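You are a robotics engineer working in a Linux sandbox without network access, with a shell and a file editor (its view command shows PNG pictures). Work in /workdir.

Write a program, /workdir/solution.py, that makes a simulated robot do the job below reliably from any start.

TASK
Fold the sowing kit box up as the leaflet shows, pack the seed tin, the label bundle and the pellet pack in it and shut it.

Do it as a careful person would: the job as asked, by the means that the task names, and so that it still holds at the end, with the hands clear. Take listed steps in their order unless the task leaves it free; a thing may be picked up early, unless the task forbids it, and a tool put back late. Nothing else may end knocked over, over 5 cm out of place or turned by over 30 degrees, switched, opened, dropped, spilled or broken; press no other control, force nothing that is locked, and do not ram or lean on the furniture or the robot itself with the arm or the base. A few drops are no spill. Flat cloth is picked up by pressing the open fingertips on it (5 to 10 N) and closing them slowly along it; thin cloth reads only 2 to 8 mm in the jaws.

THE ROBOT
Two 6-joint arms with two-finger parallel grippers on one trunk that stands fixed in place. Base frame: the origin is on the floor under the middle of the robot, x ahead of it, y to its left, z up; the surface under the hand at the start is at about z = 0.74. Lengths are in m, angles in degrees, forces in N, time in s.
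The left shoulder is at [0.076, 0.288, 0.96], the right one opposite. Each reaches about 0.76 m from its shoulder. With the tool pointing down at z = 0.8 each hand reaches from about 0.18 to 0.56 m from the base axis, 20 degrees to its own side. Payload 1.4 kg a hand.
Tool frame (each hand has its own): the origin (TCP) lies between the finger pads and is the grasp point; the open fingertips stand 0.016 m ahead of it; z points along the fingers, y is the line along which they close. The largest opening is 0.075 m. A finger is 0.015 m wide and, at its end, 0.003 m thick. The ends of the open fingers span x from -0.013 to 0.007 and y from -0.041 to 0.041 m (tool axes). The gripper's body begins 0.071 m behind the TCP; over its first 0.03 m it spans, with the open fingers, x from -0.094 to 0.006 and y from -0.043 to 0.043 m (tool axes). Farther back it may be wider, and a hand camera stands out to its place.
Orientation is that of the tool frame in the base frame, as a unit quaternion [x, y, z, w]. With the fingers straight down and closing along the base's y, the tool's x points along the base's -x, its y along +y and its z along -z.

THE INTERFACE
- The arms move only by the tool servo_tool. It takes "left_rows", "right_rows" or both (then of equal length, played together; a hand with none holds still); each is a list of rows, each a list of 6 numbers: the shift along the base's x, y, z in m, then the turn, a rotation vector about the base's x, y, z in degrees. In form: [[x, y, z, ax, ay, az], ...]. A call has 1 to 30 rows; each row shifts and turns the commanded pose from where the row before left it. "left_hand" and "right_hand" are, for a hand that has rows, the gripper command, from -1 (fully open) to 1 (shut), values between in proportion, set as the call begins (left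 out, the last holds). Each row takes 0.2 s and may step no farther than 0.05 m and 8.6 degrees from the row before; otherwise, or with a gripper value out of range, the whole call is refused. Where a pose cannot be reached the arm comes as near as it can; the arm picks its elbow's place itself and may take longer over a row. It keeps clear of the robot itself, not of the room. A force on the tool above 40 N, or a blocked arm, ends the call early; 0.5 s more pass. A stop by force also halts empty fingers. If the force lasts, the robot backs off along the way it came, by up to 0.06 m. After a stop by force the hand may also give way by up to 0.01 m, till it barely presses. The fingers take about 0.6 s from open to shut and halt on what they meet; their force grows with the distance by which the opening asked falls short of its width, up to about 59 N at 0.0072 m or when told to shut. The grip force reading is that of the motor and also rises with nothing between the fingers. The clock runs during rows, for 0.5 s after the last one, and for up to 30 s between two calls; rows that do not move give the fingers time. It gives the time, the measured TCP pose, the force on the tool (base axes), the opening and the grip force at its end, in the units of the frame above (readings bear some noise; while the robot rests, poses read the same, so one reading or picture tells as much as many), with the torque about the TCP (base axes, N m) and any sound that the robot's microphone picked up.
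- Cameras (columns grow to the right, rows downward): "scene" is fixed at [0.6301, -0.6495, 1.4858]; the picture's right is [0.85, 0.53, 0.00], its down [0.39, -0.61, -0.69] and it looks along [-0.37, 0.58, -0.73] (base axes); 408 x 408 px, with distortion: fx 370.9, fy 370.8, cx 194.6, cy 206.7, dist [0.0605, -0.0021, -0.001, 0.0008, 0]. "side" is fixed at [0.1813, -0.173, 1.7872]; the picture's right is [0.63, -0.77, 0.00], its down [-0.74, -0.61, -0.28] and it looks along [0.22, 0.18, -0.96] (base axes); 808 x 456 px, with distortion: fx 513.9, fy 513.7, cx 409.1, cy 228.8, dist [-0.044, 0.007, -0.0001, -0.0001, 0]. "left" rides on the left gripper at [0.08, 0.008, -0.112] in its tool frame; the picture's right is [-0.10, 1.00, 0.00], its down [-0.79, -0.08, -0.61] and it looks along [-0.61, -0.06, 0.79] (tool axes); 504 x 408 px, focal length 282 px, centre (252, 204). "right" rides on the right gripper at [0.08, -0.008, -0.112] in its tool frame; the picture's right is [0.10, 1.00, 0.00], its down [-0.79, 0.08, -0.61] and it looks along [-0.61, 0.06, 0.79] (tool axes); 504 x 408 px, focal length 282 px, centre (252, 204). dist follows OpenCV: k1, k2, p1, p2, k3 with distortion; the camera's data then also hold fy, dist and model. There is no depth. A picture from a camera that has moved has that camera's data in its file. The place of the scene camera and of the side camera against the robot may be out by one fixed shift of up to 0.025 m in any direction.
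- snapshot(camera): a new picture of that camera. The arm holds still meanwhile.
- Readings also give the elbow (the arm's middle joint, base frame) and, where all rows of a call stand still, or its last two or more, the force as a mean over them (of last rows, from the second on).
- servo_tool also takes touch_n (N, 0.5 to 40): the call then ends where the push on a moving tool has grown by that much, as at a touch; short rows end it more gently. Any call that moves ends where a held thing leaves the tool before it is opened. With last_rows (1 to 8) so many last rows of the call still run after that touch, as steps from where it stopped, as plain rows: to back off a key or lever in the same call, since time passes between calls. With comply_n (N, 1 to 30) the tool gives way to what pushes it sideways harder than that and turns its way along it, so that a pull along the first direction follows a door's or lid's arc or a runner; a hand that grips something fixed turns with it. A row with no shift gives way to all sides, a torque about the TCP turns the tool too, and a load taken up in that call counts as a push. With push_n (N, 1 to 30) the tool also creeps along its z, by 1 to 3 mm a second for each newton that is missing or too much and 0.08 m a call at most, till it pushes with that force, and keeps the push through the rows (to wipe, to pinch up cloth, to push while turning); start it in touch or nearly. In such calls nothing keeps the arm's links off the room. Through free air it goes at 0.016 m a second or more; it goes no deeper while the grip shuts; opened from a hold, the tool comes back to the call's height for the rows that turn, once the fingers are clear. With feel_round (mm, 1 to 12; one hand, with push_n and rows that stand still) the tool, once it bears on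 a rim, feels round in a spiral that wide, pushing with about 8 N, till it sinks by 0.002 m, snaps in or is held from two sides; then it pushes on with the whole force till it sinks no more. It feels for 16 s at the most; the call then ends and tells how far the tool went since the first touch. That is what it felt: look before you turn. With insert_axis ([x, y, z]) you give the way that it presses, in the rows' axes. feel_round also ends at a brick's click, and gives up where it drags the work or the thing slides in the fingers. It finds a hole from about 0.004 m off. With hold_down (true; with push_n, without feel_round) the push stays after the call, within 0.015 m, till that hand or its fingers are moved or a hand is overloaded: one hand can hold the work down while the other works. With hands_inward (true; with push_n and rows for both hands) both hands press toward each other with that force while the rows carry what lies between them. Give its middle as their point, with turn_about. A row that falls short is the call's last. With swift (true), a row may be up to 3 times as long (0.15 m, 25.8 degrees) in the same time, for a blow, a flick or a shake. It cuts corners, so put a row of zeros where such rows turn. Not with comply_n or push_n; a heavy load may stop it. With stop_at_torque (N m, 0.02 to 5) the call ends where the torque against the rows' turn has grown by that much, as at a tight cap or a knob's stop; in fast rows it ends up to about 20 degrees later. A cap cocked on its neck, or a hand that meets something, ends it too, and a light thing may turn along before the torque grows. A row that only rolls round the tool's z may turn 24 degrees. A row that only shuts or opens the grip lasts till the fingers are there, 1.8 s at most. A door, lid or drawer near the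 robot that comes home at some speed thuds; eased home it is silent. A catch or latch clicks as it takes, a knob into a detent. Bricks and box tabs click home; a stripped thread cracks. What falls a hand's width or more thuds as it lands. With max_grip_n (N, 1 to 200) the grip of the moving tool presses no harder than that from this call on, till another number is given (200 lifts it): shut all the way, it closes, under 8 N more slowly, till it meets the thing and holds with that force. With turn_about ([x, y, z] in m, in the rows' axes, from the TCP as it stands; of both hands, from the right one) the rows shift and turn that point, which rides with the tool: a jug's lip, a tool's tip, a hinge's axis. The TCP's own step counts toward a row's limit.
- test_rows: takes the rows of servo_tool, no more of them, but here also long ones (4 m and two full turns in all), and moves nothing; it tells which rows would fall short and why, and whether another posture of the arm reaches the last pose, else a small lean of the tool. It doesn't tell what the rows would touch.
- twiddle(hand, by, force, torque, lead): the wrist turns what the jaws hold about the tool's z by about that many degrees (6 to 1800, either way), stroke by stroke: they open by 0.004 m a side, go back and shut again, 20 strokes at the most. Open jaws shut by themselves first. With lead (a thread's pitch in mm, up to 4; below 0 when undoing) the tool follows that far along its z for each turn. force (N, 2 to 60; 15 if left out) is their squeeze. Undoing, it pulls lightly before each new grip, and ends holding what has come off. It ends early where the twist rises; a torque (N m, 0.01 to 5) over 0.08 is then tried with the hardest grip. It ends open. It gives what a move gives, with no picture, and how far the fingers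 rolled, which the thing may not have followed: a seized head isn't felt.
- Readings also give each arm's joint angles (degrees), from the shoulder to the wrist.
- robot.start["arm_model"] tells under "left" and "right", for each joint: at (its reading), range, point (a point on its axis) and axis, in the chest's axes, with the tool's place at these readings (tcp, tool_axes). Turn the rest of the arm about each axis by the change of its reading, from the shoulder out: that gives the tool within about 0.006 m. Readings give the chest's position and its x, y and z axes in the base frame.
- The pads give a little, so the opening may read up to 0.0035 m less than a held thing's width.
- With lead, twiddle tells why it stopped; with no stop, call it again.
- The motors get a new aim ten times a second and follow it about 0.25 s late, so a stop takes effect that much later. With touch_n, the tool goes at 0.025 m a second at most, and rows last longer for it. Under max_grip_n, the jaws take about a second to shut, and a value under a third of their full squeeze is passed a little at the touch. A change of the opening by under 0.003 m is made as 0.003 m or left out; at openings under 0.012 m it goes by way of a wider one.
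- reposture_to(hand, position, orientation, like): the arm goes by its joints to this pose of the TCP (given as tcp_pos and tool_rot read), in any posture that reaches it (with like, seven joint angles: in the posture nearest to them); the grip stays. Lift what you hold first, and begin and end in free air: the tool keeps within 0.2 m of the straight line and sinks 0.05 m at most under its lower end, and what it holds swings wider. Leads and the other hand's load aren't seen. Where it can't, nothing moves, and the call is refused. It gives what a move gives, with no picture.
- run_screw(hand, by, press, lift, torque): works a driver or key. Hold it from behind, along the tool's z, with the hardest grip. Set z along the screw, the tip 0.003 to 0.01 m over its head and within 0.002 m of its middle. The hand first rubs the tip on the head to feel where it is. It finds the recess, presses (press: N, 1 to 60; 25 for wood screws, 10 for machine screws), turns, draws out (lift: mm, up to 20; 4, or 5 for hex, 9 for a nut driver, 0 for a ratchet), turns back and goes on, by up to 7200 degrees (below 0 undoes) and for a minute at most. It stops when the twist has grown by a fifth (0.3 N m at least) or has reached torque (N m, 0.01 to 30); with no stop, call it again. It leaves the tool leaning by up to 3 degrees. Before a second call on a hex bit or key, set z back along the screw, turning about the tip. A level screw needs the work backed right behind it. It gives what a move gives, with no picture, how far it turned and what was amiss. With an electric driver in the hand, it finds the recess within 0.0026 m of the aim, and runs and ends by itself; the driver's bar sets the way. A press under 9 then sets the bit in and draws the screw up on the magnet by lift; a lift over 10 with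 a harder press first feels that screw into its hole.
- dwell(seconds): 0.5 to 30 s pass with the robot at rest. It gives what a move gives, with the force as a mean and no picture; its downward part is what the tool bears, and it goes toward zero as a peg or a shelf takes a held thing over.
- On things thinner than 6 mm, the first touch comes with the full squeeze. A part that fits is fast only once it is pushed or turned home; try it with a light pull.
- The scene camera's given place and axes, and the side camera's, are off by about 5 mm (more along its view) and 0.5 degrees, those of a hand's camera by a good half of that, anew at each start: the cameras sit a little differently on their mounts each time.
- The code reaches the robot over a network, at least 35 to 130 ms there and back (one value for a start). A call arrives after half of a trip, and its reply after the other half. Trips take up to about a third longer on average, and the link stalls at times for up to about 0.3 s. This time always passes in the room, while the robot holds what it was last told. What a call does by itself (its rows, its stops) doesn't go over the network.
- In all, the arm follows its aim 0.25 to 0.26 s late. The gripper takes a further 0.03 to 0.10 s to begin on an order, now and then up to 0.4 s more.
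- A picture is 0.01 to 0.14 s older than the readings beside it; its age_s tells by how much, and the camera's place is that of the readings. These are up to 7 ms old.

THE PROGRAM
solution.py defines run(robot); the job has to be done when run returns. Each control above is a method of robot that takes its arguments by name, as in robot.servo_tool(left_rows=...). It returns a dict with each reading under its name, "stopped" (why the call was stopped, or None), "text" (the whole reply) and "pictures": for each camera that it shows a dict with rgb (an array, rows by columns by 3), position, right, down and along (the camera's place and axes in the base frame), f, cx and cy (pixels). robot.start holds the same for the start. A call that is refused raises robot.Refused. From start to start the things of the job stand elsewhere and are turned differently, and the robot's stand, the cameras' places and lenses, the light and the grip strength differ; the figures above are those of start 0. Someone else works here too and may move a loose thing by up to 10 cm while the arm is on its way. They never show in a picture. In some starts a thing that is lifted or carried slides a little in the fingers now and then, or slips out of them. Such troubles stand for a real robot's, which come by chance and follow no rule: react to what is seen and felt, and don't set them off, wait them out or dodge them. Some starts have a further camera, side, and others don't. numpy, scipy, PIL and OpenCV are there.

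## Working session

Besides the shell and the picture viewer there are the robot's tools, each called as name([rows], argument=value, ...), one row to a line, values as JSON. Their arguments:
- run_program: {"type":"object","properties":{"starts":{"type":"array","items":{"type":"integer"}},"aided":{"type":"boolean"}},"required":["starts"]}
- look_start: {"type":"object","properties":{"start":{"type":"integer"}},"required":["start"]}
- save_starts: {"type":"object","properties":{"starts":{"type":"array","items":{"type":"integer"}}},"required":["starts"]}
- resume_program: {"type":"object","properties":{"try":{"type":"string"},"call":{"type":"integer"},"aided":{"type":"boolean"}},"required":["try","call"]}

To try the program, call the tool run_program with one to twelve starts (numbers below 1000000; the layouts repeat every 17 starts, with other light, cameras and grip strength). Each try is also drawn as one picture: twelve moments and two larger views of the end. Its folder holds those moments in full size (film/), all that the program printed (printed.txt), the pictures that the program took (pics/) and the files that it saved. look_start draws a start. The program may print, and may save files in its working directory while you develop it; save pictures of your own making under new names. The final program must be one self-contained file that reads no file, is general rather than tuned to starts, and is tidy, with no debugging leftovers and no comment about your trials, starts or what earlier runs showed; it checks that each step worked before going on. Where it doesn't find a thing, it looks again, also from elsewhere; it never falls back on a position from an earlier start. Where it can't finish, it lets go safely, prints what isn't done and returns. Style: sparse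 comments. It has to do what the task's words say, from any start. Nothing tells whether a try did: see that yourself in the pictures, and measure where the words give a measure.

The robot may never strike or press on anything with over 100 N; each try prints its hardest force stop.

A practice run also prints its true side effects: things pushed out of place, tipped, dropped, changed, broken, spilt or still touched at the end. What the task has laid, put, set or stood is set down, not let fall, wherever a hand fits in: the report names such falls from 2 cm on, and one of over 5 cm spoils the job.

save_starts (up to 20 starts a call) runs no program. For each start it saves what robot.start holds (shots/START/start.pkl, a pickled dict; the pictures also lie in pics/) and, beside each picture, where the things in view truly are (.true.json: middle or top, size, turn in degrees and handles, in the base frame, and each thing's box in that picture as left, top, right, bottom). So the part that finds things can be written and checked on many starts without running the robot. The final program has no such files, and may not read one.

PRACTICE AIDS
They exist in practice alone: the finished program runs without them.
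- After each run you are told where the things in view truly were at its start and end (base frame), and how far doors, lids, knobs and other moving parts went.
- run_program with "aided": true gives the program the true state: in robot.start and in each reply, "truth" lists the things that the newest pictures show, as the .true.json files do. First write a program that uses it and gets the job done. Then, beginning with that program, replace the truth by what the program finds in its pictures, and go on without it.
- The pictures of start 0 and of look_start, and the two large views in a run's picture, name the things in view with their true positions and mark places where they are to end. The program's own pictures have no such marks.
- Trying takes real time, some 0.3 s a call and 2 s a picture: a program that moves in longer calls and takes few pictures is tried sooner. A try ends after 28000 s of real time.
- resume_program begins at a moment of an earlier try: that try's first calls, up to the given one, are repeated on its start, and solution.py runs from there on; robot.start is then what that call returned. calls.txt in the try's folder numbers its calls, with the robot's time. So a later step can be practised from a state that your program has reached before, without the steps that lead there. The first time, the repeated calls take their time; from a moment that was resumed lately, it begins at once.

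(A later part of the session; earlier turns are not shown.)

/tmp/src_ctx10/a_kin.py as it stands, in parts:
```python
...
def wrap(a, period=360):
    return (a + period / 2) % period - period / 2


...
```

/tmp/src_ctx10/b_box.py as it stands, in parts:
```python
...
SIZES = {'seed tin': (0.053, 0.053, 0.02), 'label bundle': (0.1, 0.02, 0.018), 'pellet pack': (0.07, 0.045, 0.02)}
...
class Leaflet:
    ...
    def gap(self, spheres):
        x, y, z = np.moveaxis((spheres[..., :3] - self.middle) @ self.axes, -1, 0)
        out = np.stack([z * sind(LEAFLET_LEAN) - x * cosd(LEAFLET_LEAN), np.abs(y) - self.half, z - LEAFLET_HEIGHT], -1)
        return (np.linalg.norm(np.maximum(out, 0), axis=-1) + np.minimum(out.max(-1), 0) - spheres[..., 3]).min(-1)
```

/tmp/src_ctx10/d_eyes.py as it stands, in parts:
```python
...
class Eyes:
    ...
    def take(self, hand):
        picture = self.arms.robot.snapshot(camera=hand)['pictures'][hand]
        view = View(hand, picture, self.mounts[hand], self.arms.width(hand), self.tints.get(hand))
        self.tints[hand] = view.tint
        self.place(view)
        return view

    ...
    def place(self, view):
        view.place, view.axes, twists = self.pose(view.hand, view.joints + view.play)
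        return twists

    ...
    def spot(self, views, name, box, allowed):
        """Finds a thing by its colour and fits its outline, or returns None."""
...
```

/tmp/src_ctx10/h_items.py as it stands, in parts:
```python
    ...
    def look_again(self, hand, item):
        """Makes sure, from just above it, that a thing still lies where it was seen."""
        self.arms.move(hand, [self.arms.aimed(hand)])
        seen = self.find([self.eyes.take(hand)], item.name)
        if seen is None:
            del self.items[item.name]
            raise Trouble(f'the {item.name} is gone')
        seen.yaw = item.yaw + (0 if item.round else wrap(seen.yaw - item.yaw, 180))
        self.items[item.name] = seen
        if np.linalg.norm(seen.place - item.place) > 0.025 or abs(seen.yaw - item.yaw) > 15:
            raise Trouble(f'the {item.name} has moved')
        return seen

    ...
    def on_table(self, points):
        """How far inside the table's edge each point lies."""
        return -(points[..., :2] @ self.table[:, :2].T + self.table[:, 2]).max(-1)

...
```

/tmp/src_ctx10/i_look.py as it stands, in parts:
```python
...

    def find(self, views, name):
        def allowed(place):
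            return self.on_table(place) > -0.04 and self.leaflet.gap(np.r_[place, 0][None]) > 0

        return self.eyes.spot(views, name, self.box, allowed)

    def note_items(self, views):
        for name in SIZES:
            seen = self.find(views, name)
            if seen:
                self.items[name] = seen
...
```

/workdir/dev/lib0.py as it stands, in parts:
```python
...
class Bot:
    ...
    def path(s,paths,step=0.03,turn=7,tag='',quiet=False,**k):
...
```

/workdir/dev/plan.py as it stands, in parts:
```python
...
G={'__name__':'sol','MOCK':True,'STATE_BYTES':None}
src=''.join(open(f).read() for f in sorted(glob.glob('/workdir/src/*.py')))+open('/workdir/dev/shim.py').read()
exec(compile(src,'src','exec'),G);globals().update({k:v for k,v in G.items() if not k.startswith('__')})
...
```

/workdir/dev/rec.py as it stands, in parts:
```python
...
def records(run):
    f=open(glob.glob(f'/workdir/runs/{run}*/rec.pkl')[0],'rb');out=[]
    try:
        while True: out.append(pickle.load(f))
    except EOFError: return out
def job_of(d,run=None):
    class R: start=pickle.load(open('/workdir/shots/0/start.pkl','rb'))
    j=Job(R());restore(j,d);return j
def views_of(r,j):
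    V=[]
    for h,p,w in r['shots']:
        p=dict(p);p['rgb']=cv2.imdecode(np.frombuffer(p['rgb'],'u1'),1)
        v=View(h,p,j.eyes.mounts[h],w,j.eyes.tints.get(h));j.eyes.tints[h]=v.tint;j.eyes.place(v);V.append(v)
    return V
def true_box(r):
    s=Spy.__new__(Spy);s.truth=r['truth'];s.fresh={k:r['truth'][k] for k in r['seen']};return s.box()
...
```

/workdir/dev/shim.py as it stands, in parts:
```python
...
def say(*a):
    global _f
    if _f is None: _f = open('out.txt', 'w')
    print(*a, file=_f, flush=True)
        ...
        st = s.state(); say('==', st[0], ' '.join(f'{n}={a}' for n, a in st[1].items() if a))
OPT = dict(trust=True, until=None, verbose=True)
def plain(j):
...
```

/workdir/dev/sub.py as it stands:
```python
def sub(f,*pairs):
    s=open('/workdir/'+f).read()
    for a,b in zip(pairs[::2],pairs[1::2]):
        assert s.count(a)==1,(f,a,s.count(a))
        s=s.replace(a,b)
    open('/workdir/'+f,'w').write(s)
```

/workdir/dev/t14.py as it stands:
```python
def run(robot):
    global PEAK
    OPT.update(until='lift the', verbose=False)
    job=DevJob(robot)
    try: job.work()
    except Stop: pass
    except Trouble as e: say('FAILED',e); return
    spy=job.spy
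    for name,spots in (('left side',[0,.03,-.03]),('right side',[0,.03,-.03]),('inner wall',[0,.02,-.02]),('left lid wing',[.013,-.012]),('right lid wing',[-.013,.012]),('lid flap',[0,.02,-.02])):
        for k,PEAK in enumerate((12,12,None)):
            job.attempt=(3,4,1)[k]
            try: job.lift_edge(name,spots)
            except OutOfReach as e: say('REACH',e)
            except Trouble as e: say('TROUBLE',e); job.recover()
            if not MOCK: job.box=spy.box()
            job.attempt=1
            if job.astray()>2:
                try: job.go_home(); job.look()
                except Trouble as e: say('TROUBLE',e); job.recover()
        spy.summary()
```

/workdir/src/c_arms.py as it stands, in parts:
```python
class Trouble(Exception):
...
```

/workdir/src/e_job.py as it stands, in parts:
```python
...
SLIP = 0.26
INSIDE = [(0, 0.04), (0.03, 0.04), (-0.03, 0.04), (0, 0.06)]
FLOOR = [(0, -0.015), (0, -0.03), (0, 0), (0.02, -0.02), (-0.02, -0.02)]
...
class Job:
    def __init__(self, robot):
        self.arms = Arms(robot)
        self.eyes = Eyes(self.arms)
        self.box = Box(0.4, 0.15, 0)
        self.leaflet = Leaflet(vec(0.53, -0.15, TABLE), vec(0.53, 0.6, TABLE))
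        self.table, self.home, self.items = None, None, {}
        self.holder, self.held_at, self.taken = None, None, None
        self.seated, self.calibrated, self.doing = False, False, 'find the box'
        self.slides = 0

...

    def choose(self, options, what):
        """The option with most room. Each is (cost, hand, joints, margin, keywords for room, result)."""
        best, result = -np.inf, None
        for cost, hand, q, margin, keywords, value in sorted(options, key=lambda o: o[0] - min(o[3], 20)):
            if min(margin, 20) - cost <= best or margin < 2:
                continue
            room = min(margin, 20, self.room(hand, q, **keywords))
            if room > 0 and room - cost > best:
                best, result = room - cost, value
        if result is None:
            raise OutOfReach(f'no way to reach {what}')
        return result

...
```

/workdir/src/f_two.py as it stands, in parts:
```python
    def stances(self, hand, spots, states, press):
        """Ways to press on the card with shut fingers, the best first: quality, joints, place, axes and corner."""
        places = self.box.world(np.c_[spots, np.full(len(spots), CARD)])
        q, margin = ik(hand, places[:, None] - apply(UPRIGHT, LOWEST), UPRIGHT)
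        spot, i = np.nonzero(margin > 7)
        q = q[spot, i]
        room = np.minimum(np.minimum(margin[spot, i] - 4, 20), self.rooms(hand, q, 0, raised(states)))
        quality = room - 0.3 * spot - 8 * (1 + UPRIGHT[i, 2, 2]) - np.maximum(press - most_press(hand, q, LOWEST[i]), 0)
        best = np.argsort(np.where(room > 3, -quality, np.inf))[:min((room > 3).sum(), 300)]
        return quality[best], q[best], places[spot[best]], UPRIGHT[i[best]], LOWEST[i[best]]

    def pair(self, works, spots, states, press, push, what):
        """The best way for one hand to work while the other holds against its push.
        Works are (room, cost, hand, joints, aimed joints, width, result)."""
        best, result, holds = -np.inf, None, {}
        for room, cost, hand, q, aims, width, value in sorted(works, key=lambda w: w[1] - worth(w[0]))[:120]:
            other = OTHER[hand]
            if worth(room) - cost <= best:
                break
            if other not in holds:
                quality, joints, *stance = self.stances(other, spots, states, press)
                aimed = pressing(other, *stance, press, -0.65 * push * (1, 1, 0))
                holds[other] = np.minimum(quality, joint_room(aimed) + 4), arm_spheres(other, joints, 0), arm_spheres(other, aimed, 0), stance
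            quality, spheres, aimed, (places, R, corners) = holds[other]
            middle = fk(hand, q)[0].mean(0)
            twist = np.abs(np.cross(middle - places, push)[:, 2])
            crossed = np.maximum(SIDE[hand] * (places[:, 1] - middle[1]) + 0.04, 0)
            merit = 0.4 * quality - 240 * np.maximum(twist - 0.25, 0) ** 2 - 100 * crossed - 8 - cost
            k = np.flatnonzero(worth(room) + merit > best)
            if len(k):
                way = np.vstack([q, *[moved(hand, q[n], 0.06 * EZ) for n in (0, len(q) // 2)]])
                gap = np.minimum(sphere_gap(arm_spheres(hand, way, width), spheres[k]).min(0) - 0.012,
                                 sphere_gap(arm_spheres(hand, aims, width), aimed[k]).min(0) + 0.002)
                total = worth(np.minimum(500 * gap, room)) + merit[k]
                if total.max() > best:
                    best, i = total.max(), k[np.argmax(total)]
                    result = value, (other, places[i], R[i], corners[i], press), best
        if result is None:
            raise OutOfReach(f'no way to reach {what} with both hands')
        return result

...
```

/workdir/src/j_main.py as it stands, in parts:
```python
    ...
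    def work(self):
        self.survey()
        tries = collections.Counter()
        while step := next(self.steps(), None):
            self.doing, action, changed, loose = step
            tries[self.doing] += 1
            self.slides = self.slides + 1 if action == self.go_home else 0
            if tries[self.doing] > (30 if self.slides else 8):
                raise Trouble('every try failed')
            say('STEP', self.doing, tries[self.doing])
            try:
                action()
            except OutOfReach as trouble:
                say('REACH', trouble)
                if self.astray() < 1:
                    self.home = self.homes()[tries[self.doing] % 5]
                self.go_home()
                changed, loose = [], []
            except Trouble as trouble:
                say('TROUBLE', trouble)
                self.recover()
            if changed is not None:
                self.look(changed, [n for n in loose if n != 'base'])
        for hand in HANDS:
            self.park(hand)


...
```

View /workdir/pics/m.png

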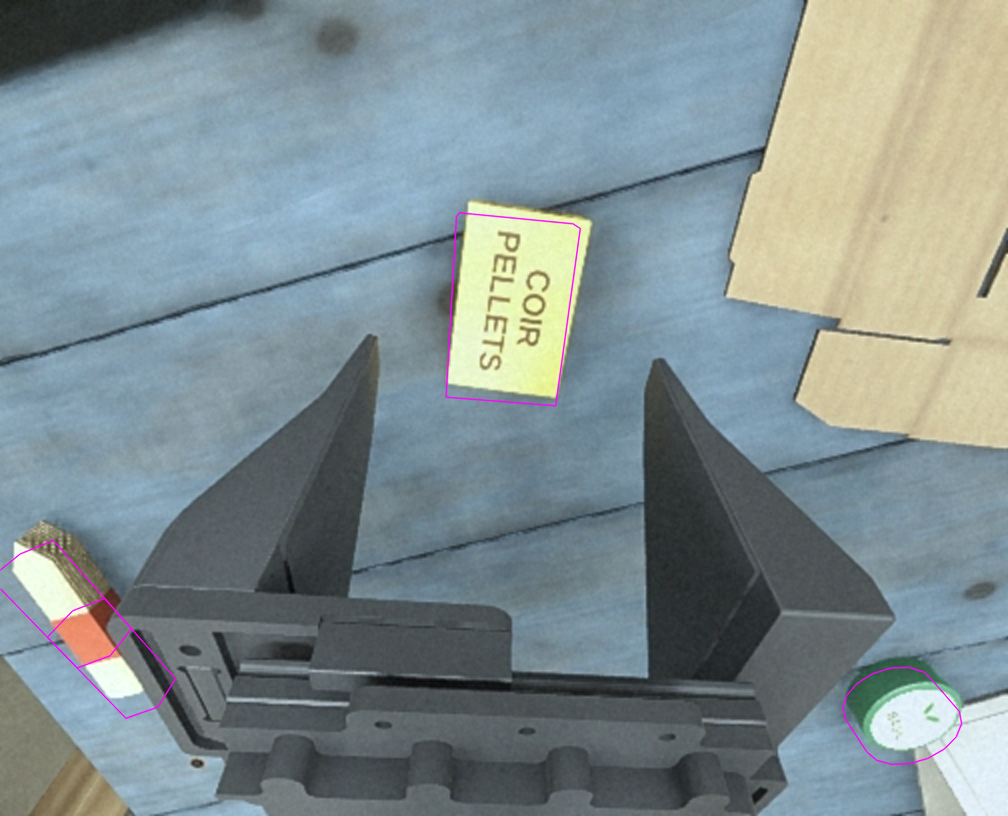

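```bash
cd /workdir; python - <<'P'
import sys; sys.path.insert(0,'dev')
from sub import sub
sub('src/e_job.py', "INSIDE = [(0, 0.04), (0.03, 0.04), (-0.03, 0.04), (0, 0.06)]", "INSIDE = [(0, 0.04), (0.03, 0.04), (-0.03, 0.04), (0, 0.025)]",
"self.slides = 0", "self.slides, self.attempt, self.dice = 0, 1, np.random.default_rng(0)",
"""        best, result = -np.inf, None
        for cost, hand, q, margin, keywords, value in sorted(options""", """        best, result = -np.inf, None
        options = [(cost + self.whim(), *rest) for cost, *rest in options]
        for cost, hand, q, margin, keywords, value in sorted(options""",
"""    def choose(self, options, what):""", """    def whim(self):
        \"\"\"A cost that makes a new try go about it in another way.\"\"\"
        return self.dice.uniform(0, 4 * min(self.attempt - 1, 3))

    def choose(self, options, what):""")
sub('src/f_two.py',
"""        best, result, holds = -np.inf, None, {}
""", """        best, result, holds = -np.inf, None, {}
        works = [(room, cost + self.whim(), *rest) for room, cost, *rest in works]
""",
"spot, i = np.nonzero(margin > 7)", "spot, i = np.nonzero((margin > 7) & (self.on_table(places) > 0.015)[:, None])")
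sub('src/j_main.py', "            say('STEP'", "            self.attempt = 1 if self.slides else tries[self.doing]\n            say('STEP'",
"            if changed is not None:\n", "            self.attempt = 1\n            if changed is not None:\n")
sub('dev/shim.py', "OPT = dict(", "PEAK = None\ndef TRUTH(j, name):\n    t = j.spy.truth\n    return round(t[name]['now'] + (t['wall top']['now'] if name == 'inner wall' else 0), 1) if name in t else '?'\nOPT = dict(")
P
sed -n 1,328p src/d_eyes.py
```

```text
FINGERTIPS = vec((0.0062, -0.0391, 0.0145), (0.0062, 0.0391, 0.0145))
ZEROS, SHIFT, TILT, CAMERA_SHIFT, CAMERA_TURN = slice(0, 6), slice(6, 9), slice(9, 11), slice(11, 14), slice(14, 17)
RIG_SPREAD = vec(0.7, 0.5, 0.5, 2.5, 2, 2.5, 15, 15, 15, 0.3, 0.3, 2.5, 2.5, 2.5, 0.3, 0.3, 0.3)
RIG_SIZE = 2 * len(RIG_SPREAD)
PLAY = vec(0.16, 0.12, 0.08, 0.17, 0.22, 0.25)


def sample(image, uv):
    at = (uv.reshape(len(uv), -1, 2) - 0.5).astype('f4')
    return cv2.remap(image, at, None, cv2.INTER_LINEAR).reshape(uv.shape[:-1] + image.shape[2:])


def outline_points(step=0.006):
    """For each panel: points along its edges with their outward directions, and points all over it."""
    marks = {}
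    for name, (_, _, _, outline) in PANELS.items():
        rows = []
        for a, b in zip(outline, np.roll(outline, -1, 0)):
            out = unit(vec(b[1] - a[1], a[0] - b[0]))
            out *= np.sign(out @ (a - outline.mean(0)))
            n = int(np.linalg.norm(b - a) / step)
            rows += [(*(a + (b - a) * (k + 0.5) / n), 0, *out, 0) for k in range(n)]
        rows = np.array(rows)
        tabs = (rows[:, 1] < -0.177) & (np.abs(np.abs(rows[:, 0]) - 0.046) < 0.02)
        inner = grid(*[np.linspace(lo, hi, 2 * int((hi - lo) / 0.013) + 3)[1::2] for lo, hi in zip(outline.min(0), outline.max(0))]).T
        hull = ConvexHull(outline).equations
        inner = inner[(inner @ hull[:, :2].T + hull[:, 2] < -0.002).all(1)]
        marks[name] = rows[~tabs, :3], rows[~tabs, 3:], np.c_[inner, np.full(len(inner), CARD / 2)], hull
    return marks


MARKS = outline_points()


def family(name):
    """A panel and all that hang on it."""
    return [name] + [n for child, panel in PANELS.items() if panel[0] == name for n in family(child)]


def blocked(box, eye, points, names=PANELS, ahead=0.0):
    """Whether these panels cross each line of sight more than so far ahead of its point."""
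    rays = points - eye
    limit = 1 - ahead / np.linalg.norm(rays, axis=1)
    hit = np.zeros(len(points), bool)
    for name in names:
        R, t = box.frames()[name]
        origin, local, hull = (eye - t) @ R, rays @ R, MARKS[name][3]
        along = (CARD / 2 - origin[2]) / (local[:, 2] + 1e-12)
        crossing = origin[:2] + along[:, None] * local[:, :2]
        hit |= (along < limit) & (along > 0) & ((crossing @ hull[:, :2].T + hull[:, 2]).max(1) < 0)
    return hit


def masked(image, uv):
    """The sum of an image over the convex hull of these pixels."""
    low = np.maximum(np.floor(uv.min(0)), 0).astype(int)
    window = image[low[1]:max(int(uv[:, 1].max()) + 1, 0), low[0]:max(int(uv[:, 0].max()) + 1, 0)]
    if not window.size:
        return 0.0
    fine = 4 if window.size < 3000 else 1
    mask = np.zeros((fine * window.shape[0], fine * window.shape[1]), 'u1')
    cv2.fillConvexPoly(mask, cv2.convexHull((((uv - low) * fine - 0.5) * 8).astype('i4')), 255, shift=3)
    return float((cv2.resize(mask, window.shape[::-1], interpolation=cv2.INTER_AREA) * window).sum()) / 255


class View:
    """A picture from a hand's camera. Colours are judged against the tint that the table has in that camera."""

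    def __init__(self, hand, picture, mount, width, tint=None):
        self.hand, self.f, self.centre = hand, picture['f'], vec(picture['cx'], picture['cy'])
        tool = camera_axes(picture) @ mount[1].T
        self.joints = ik(hand, picture['position'] - tool @ mount[0], tool, NOMINAL)[0]
        self.play = np.zeros(6)
        self.rgb = np.asarray(picture['rgb'], 'f4') + 3
        self.place, self.axes = mount
        self.free = np.ones(self.rgb.shape[:2], 'f4')
        shape = hand_points(hand, round(width, 3))
        shape = shape[(shape[:, 0] < 0.009) & (shape[:, 2] > -0.09)]
        fingers = [shape[(shape[:, 1] * s >= 0) & (shape[:, 2] > -0.06)] for s in (-1, 1)]
        for part in fingers + [shape[shape[:, 2] < -0.06] * (1, 1.1, 1)]:
            cv2.fillConvexPoly(self.free, cv2.convexHull(self.project(part).astype('i4')), 0)
        self.free = cv2.erode(self.free, np.ones((13, 13)))
        free = self.free > 0
        red, green, blue = cv2.split(cv2.GaussianBlur(self.rgb, (0, 0), 0.7))
        hue = np.log(np.dstack([red / blue, green * green / (red * blue)]))
        if tint is None:
            lit = hue[free & (green > 85) & (blue < 245)]
            tint = np.median(lit[lit[:, 0] < np.percentile(lit[:, 0], 3) + 0.18], axis=0)
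        self.tint, (self.warm, leaf) = tint, cv2.split(hue - tint)
        self.table = free & (self.warm < 0.14) & (leaf < 0.25) & (green > 45) & (blue < 245)
        self.brown = free & (self.warm > np.where(red > 250, 0.28, 0.42)) & (leaf > -0.2) & (leaf < 0.3)
        self.white = free & ~self.table & ~self.brown & (np.abs(leaf) < 0.2) & (blue > 130)
        self.keys = {'seed tin': free & (leaf > 0.3) & (self.warm < 0.35) & (green > 25),
                     'label bundle': free & (leaf < -0.2) & (self.warm > 0.8),
                     'pellet pack': free & (leaf > 0.3) & (self.warm > 0.45)}
        self.glare = free & ~self.table & (green > 238)
        self.card = self.brown.astype('f4') - self.table
        self.sides = self.card - self.white
        self.gradient = np.dstack(np.gradient(cv2.GaussianBlur(np.log(green), (0, 0), 0.6))[::-1])

    def project(self, points):
        p = (points - self.place) @ self.axes
        return p[..., :2] / np.maximum(p[..., 2:], 0.01) * self.f + self.centre

    def rays(self, uv):
        return np.c_[(uv - self.centre) / self.f, np.ones(len(uv))] @ self.axes.T

    def ground(self, uv, z):
        rays = self.rays(uv)
        return self.place + rays * (z - self.place[2]) / np.minimum(rays[:, 2:], -0.01)

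    def slope(self, points, normals):
        """How the picture of each point moves along a normal as the point moves."""
        depth = (points - self.place) @ self.axes[:, 2]
        along = ((self.project(points) - self.centre) * normals).sum(1)
        return np.c_[self.f * normals, -along] @ self.axes.T / depth[:, None]

    def edges(self, box, names):
        """The visible edge points of these panels: places, pixels, normals, panels, and which have no card beyond."""
        parts = []
        for name in names:
            (R, t), (points, out, _, _) = box.frames()[name], MARKS[name]
            points, along = points @ R.T + t, np.c_[-out[:, 1], out[:, 0], out[:, 2]] @ R.T
            parts.append((points, along, out @ R.T, np.tile(R[:, 2], (len(out), 1)), np.full(len(out), name, object)))
        points, along, out, up, owner = map(np.concatenate, zip(*parts))
        normals = unit((self.project(points + 0.001 * along) - self.project(points))[:, ::-1] * (1, -1) + 1e-9)
        slope = self.slope(points, normals)
        sign = np.sign((slope * out).sum(1, keepdims=True))
        normals, slope = normals * sign, slope * sign
        points = points + CARD * up * ((slope * up).sum(1, keepdims=True) > 0)
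        uv = self.project(points)
        seen = (sample(self.free, uv) > 0.9) & ~blocked(box, self.place, points, ahead=0.008)
        beyond = points + 3.5 * slope / (slope * slope).sum(1, keepdims=True)
        return points[seen], uv[seen], normals[seen], owner[seen], ~blocked(box, self.place, beyond[seen], ahead=-1)

    def rims(self, box, names, reach):
        """Where card meets table near these panels' outline: places, how they move the picture, misses in pixels, panels."""
        points, uv, normals, owner, outer = self.edges(box, names)
        if not outer.any():
            return np.zeros((0, 3)), np.zeros((0, 3)), np.zeros(0), owner[:0]
        points, uv, normals, owner = points[outer], uv[outer], normals[outer], owner[outer]
        steps = np.arange(-reach - 2.5, reach + 2.6, 0.5)
        line = uv[:, None] + steps[:, None] * normals[:, None]
        card, warm = sample(self.sides, line), sample(self.warm, line)
        drop = warm[:, 3:-7] - warm[:, 7:-3]
        strength = np.where((card[:, :-10] > 0.5) & (card[:, 10:] < -0.5), drop * (1 - 0.4 * (steps[5:-5] / reach) ** 2), 0)
        i, k = np.arange(len(uv)), np.clip(strength.argmax(1), 1, strength.shape[1] - 2)
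        a, b, c = drop[i, k - 1], drop[i, k], drop[i, k + 1]
        miss = steps[k + 5] - 0.35 + 0.5 * np.clip(0.5 * (a - c) / np.minimum(a - 2 * b + c, -1e-6), -1, 1)
        found = strength[i, k] > 0.1
        return points[found], self.slope(points[found], normals[found]), miss[found], owner[found]

    def cover(self, box):
        mask = np.zeros(self.free.shape, 'u1')
        for name in PANELS:
            cv2.fillConvexPoly(mask, cv2.convexHull((self.project(box.corners(name)) * 8 - 4).astype('i4')), 1, shift=3)
        return mask > 0

    def agreement(self, box, names):
        """How well the box covers the card that is seen, and these panels' inner edges lie on edges of the picture."""
        score = float(self.card[self.cover(box)].sum())
        points, uv, normals, _, outer = self.edges(box, names)
        if not outer.all():
            contrast = np.abs((sample(self.gradient, uv[~outer]) * normals[~outer]).sum(1))
            score += 25 * (np.minimum(contrast / 0.06, 1) - 0.3).sum()
        return score

    def evidence(self, name, box):
        """Pictures of what speaks for and against a thing, each with the share of its length that it bears on."""
        key = self.keys[name]
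        if name == 'label bundle':
            return [(0.95, (key | self.brown & ~self.cover(box)).astype('f4') - self.table), (0.22, 4 * key - 2 * self.free)]
        pale = self.white if name == 'seed tin' else 0.5 * self.glare
        return [(1.0, np.maximum(key, pale).astype('f4') - self.table - (self.brown & ~self.glare))]


def camera_axes(picture):
    return Rot.from_matrix(np.c_[picture['right'], picture['down'], picture['along']]).as_matrix()


def turning(axis, point):
    """The twist of a turn by one degree."""
    return np.radians(np.r_[axis, np.cross(point, axis)])


class Eyes:
    """The hand cameras. The rig holds, for each arm, the errors of its build and of its camera's mount (degrees and mm)."""

    def __init__(self, arms):
        self.arms, self.mounts, self.tints = arms, {}, {}
        self.rig, self.certainty = np.zeros(RIG_SIZE), np.diag(np.tile(RIG_SPREAD, 2) ** -2.0)
        sag = self.certainty @ np.tile(-0.7 * (np.arange(len(RIG_SPREAD)) == TILT.start + 1), 2)
        for hand in HANDS:
            (p, R), picture = arms.read(hand), arms.reading['pictures'][hand]
            self.mounts[hand] = (picture['position'] - p) @ R, R.T @ camera_axes(picture)
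            # Whatever an arm's errors, its readings are about right straight ahead of its shoulder.
            ahead = shoulder(hand) + (0.29, 0, -0.08)
            twists = self.pose(hand, ik(hand, ahead, DOWN)[0])[2]
            twists[CAMERA_SHIFT.start:] = 0
            J = (np.cross(twists[:, :3], ahead) + twists[:, 3:]) / 0.002
            self.certainty[self.part(hand), self.part(hand)] += J @ J.T
        self.rig = self.known = np.linalg.solve(self.certainty, sag)

    @staticmethod
    def part(hand):
        return slice(0, RIG_SIZE // 2) if hand == 'left' else slice(RIG_SIZE // 2, RIG_SIZE)

    def builds(self):
        errors = zip(HANDS, self.rig.reshape(2, -1))
        return {h: (NOMINAL[h][0] + e[SHIFT] / 1000, rot(EX, e[TILT][0]) @ rot(EY, e[TILT][1]), e[ZEROS]) for h, e in errors}

    def take(self, hand):
        picture = self.arms.robot.snapshot(camera=hand)['pictures'][hand]
        view = View(hand, picture, self.mounts[hand], self.arms.width(hand), self.tints.get(hand))
        self.tints[hand] = view.tint
        self.place(view)
        return view

    def pose(self, hand, q):
        """A camera's true place and axes, and the twists by which the rig's errors move it."""
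        error, (place, axes) = self.rig[self.part(hand)], self.mounts[hand]
        p, R, points, joints = chain(hand, q, self.builds())
        place = p + R @ (place + error[CAMERA_SHIFT] / 1000)
        twists = [*map(turning, joints, points), *np.eye(6)[3:] / 1000, turning(EX, points[0]), turning(EY, points[0]),
                  *np.c_[0 * R, R.T / 1000], *[turning(a, place) for a in R.T]]
        return place, R @ Rot.from_rotvec(error[CAMERA_TURN], degrees=True).as_matrix() @ axes, np.array(twists)

    def place(self, view):
        view.place, view.axes, twists = self.pose(view.hand, view.joints + view.play)
        return twists

    def sight_fingers(self, views):
        """Corrects a camera's mount by where it shows the open fingertips."""
        view, part = views[0], self.part(views[0].hand)
        place, axes = view.place, view.axes = self.mounts[view.hand]
        light = np.max([v.rgb.max(2) for v in views], axis=0)
        for tip, (u, v) in zip(FINGERTIPS, view.project(FINGERTIPS).astype(int)):
            window = cv2.resize(light[v - 22:v + 22, u - 22:u + 22], None, fx=4, fy=4)
            dark, bright = np.percentile(window[-30:], 15), np.median(window[:20])
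            labels = cv2.connectedComponents((window < (dark + bright) / 2).astype('u1'))[1]
            rows, columns = np.nonzero(labels == np.bincount(labels[-1], labels[-1] > 0).argmax())
            if bright > 1.4 * dark and rows.min() > 0:
                top = rows < rows.min() + 12
                seen = vec(u - 22, v - 22) + (vec(columns[top].mean(), rows[top].mean()) + 0.5) / 4
                slope, J = view.slope(np.tile(tip, (2, 1)), np.eye(2)), np.zeros((2, RIG_SIZE))
                J[:, part.start + CAMERA_SHIFT.start:part.stop] = -np.c_[slope / 1000, np.radians(np.cross(tip - place, slope))]
                miss = seen - view.project(tip) - J @ self.rig
                if miss @ np.linalg.solve(np.eye(2) + J @ np.linalg.solve(self.certainty, J.T), miss) < 16:
                    self.certainty += J.T @ J
                    self.rig = self.known = self.rig + np.linalg.solve(self.certainty, J.T @ miss)
        self.place(view)

    def locate(self, views, box, reach, turn, step=0.012):
        """The pose near a guess at which the box best covers the card that is seen, and how well it does."""
        spots = grid(np.arange(-0.16, 0.17, 0.02), np.arange(-0.21, 0.35, 0.02), [0]).T
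        inner = np.vstack([MARKS[n][2][::2] @ R.T + t for n, (R, t) in box.frames().items()])
        spots = box.world(spots[cdist(spots[:, :2], box.local(inner)[:, :2]).min(1) < 0.035])
        points = np.vstack([inner, spots])
        labels = [np.r_[np.ones(len(inner)), -1.0 * ~blocked(box, v.place, spots, ahead=-1)] for v in views]
        shifts = grid(*[np.arange(-r, r + step / 2, step) for r in np.broadcast_to(reach, 2)], [0]).T
        best = -np.inf, box
        for yaw in box.yaw + np.arange(-turn, turn + 1, 500 * step):
            moved = Box(box.x, box.y, yaw).world(box.local(points)) + shifts[:, None]
            scores = sum(sample(v.card, v.project(moved)) @ label for v, label in zip(views, labels))
            x, y, _ = shifts[np.argmax(scores)]
            best = max(best, (scores.max(), Box(box.x + x, box.y + y, wrap(yaw), box.angles)), key=lambda b: b[0])
        return best[1], best[0] / len(points)

    def fit(self, views, box, reaches, creases=(), names=PANELS, calibrate=False):
        """Fits the box's pose, these creases (name -> spread), the joints' play and maybe the rig to the card's outline."""
        creases, start = dict(creases), box
        rig = slice(3 + len(creases), 3 + len(creases) + RIG_SIZE)
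        spread = np.r_[0.05, 0.05, 15, list(creases.values()), np.ones(RIG_SIZE), np.tile(PLAY, len(views))]
        prior = np.diag(spread ** -2.0)
        prior[rig, rig] = self.certainty * (1 if calibrate else 1e6)
        x = np.r_[np.zeros(rig.start), (self.rig - self.known) * calibrate, np.ravel([v.play for v in views])]
        for reach in reaches:
            rows, misses = [], []
            for i, view in enumerate(views):
                twists = self.place(view)
                points, slope, miss, owner = view.rims(box, names, reach)
                moments, J = np.c_[np.cross(points, slope), slope], np.zeros((len(miss), len(x)))
                J[:, :3] = np.c_[slope[:, :2], moments @ turning(EZ, vec(box.x, box.y, 0))]
                for k, name in enumerate(creases):
                    J[:, 3 + k] = moments @ turning(*box.hinge(name)[::-1]) * np.isin(owner, family(name))
                J[:, rig][:, self.part(view.hand)] = -moments @ twists.T
                J[:, rig.stop + 6 * i:][:, ZEROS] = -moments @ twists[ZEROS].T
                rows.append(J)
                misses.append(miss)
            J, miss, step = np.vstack(rows), np.concatenate(misses), np.zeros(len(x))
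            for scale in np.geomspace(reach, max(reach / 6, 0.6), 5):
                weight = 1 / (1 + ((miss - J @ step) / scale) ** 2) / max(scale, 0.8) ** 2
                certainty = J.T @ (J * weight[:, None]) + prior
                step = np.linalg.solve(certainty, J.T @ (weight * miss) - prior @ x)
            x += step
            box = Box(start.x + x[0], start.y + x[1], start.yaw + x[2], start.angles)
            box = box.bent({n: start.angles[n] + a for n, a in zip(creases, x[3:])})
            self.rig = self.known + x[rig] if calibrate else self.rig
            for view, play in zip(views, x[rig.stop:].reshape(-1, 6)):
                view.play = play.copy()
                self.place(view)
        return box, np.linalg.inv(certainty)[rig, rig]

    def calibrate(self, views, box):
        """Finds the arms' errors from views of the flat blank, taking them in one by one."""
        for n in range(1, len(views) + 1):
            box, _ = self.fit(views[:n], box, (32, 20, 12, 6), calibrate=True)
        box, spread = self.fit(views, box, (4, 3, 2), calibrate=True)
        self.known, self.certainty = self.rig, np.linalg.inv(spread)
        MEASURED.update(self.builds())
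        return box

    def scan(self, views, box, name, angles):
        states = [box.bent({name: a}) for a in angles]
        return max(states, key=lambda s: sum(v.agreement(s, family(name)) for v in views))

    def track(self, views, box, changed, loose):
        """The box as these views show it. The changed creases may have any angle; the loose ones a few degrees more or less."""
        steady = [n for n in PANELS if not any(n in family(c) for c in changed)]
        box = self.fit(views, box, (24, 12, 6, 3), names=steady)[0]
        for name in changed * 2:
            box = self.scan(views, box, name, np.arange(-36 if 'ear' in name else 0, 125, 4))
        for name in (changed + loose) * 2:
            box = self.scan(views, box, name, box.angles[name] + vec(0, -1, 1, -2, 2, -4, 4, -6, 6))
        return self.fit(views, box, (3, 2), dict.fromkeys(changed + loose, 1.5))[0]
```

```bash
cd /workdir; python - <<'P'
import sys; sys.path.insert(0,'dev')
from sub import sub
sub('src/d_eyes.py', """        self.keys = {'seed tin'""", """        self.glare = free & ~self.table & (green > 238)
        self.keys = {'seed tin'""",
"""free & (leaf > 0.3) & (self.warm > 0.45)}
        self.glare = free & ~self.table & (green > 238)
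""", """free & (leaf > np.where(self.glare, 0.19, 0.3)) & (self.warm > 0.45)}
""")
sub('src/h_items.py', """        seen = self.find([self.eyes.take(hand)], item.name)
        if seen is None:
            del self.items[item.name]
            raise Trouble(f'the {item.name} is gone')
        seen.yaw = item.yaw + (0 if item.round else wrap(seen.yaw - item.yaw, 180))
        self.items[item.name] = seen
""", """        self.note_items([self.eyes.take(hand)], [item.name])
        seen = self.items.get(item.name)
        if seen is None:
            raise Trouble(f'the {item.name} is gone')
        seen.yaw = item.yaw + (0 if item.round else wrap(seen.yaw - item.yaw, 180))
""")
sub('src/i_look.py', """    def find(self, views, name):
        def allowed(place):
            return self.on_table(place) > -0.04 and self.leaflet.gap(np.r_[place, 0][None]) > 0

        return self.eyes.spot(views, name, self.box, allowed)

    def note_items(self, views):
        for name in SIZES:
            seen = self.find(views, name)
""", """    def note_items(self, views, names=SIZES):
        \"\"\"Notes where things are seen, and forgets those in whose place bare table shows.\"\"\"

        def allowed(place):
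            return self.on_table(place) > -0.04 and self.leaflet.gap(np.r_[place, 0][None]) > 0

        for name in names:
            seen = self.eyes.spot(views, name, self.box, allowed)
""")
P
cat > dev/v1.py <<'P'
import sys; sys.path.insert(0,'/workdir/dev')
from rec import *
import collections
for run in sys.argv[1:]:
    C=collections.Counter(); bad=[]
    for r in records(run)[::1]:
        if r['kind'] not in ('hover','look') or r['kind']=='look' and r['n']%3: continue
        j=job_of(r['after']); V=views_of(r,j)
        if 'sowing kit box' in r['seen'] or True: j.box=true_box(r)
        for name in ([r['name']] if r['kind']=='hover' else SIZES):
            s=j.eyes.spot(V,name,j.box,lambda p: j.on_table(p)>-0.04 and j.leaflet.gap(np.r_[p,0][None])>0); t=r['truth'].get(name)
            e=s and t and np.linalg.norm(s.place[:2]-t['centre'][:2])*1e3
            k=('miss' if name in r['seen'] else 'unseen') if s is None else 'ok' if e<16 else 'FALSE'
            C[r['kind'],name[-6:],k]+=1
            if k=='FALSE' or r['kind']=='hover': bad.append((r['n'],name[-4:],k,e and round(e)))
    print(run,' '.join(f'{a[0]}{b}:{c}={n}' for (a,b,c),n in sorted(C.items())),bad)
P
export OMP_NUM_THREADS=1 OPENBLAS_NUM_THREADS=1; ./mk '' - ; python dev/v1.py 063_start8 063_start0 063_start4 & python dev/v1.py 063_start16 063_start6 063_start13; wait;  ./mk dev/t14.py 0 | tail -2
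```

```text
063_start16 hbundle:ok=1 hed tin:ok=2 ht pack:ok=1 lbundle:ok=2 led tin:miss=2 lt pack:ok=2 [(26, ' tin', 'ok', 2), (106, ' tin', 'ok', 1), (128, 'ndle', 'ok', 5), (149, 'pack', 'ok', 5)]
063_start6 ht pack:ok=1 lbundle:ok=6 led tin:miss=6 lt pack:ok=6 [(25, 'pack', 'ok', 3)]
063_start13 hed tin:miss=1 hed tin:ok=1 [(25, ' tin', 'ok', 4), (126, ' tin', 'miss', None)]
063_start8 hbundle:ok=1 hed tin:ok=1 ht pack:miss=4 ht pack:ok=4 [(41, ' tin', 'ok', 4), (65, 'ndle', 'ok', 14), (87, 'pack', 'miss', None), (99, 'pack', 'miss', None), (111, 'pack', 'miss', None), (123, 'pack', 'ok', 3), (135, 'pack', 'miss', None), (147, 'pack', 'ok', 2), (159, 'pack', 'ok', 2), (171, 'pack', 'ok', 1)]
063_start0 hbundle:ok=2 ht pack:ok=1 lbundle:miss=4 lbundle:ok=7 led tin:miss=5 led tin:ok=6 lt pack:miss=1 lt pack:ok=10 [(26, 'ndle', 'ok', 14), (515, 'ndle', 'ok', 13), (544, 'pack', 'ok', 3)]
063_start4 hbundle:ok=1 ht pack:ok=1 lbundle:ok=11 led tin:miss=11 lt pack:ok=11 [(25, 'ndle', 'ok', 1), (46, 'pack', 'ok', 3)]
row out of reach, call 234 left [-21.  74.  14.  90.  -3. -65.] -2.0
dry ok, calls 260
```

```bash
cd /workdir && ls && cat dev/t14.py && wc -l src/*.py && cp -r src /tmp/src_ctx11
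```

```text
__pycache__
dev
mk
o
oe
of
pics
runs
shots
solution.py
src
ss
start0
tr.py
def run(robot):
    global PEAK
    OPT.update(until='lift the', verbose=False)
    job=DevJob(robot)
    try: job.work()
    except Stop: pass
    except Trouble as e: say('FAILED',e); return
    spy=job.spy
    for name,spots in (('left side',[0,.03,-.03]),('right side',[0,.03,-.03]),('inner wall',[0,.02,-.02]),('left lid wing',[.013,-.012]),('right lid wing',[-.013,.012]),('lid flap',[0,.02,-.02])):
        for k,PEAK in enumerate((12,12,None)):
            job.attempt=(3,4,1)[k]
            try: job.lift_edge(name,spots)
            except OutOfReach as e: say('REACH',e)
            except Trouble as e: say('TROUBLE',e); job.recover()
            if not MOCK: job.box=spy.box()
            job.attempt=1
            if job.astray()>2:
                try: job.go_home(); job.look()
                except Trouble as e: say('TROUBLE',e); job.recover()
        spy.summary()
   180 src/a_kin.py
   171 src/b_box.py
   130 src/c_arms.py
   387 src/d_eyes.py
   126 src/e_job.py
   387 src/f_two.py
   186 src/g_lid.py
   173 src/h_items.py
    89 src/i_look.py
   127 src/j_main.py
  1956 total
```

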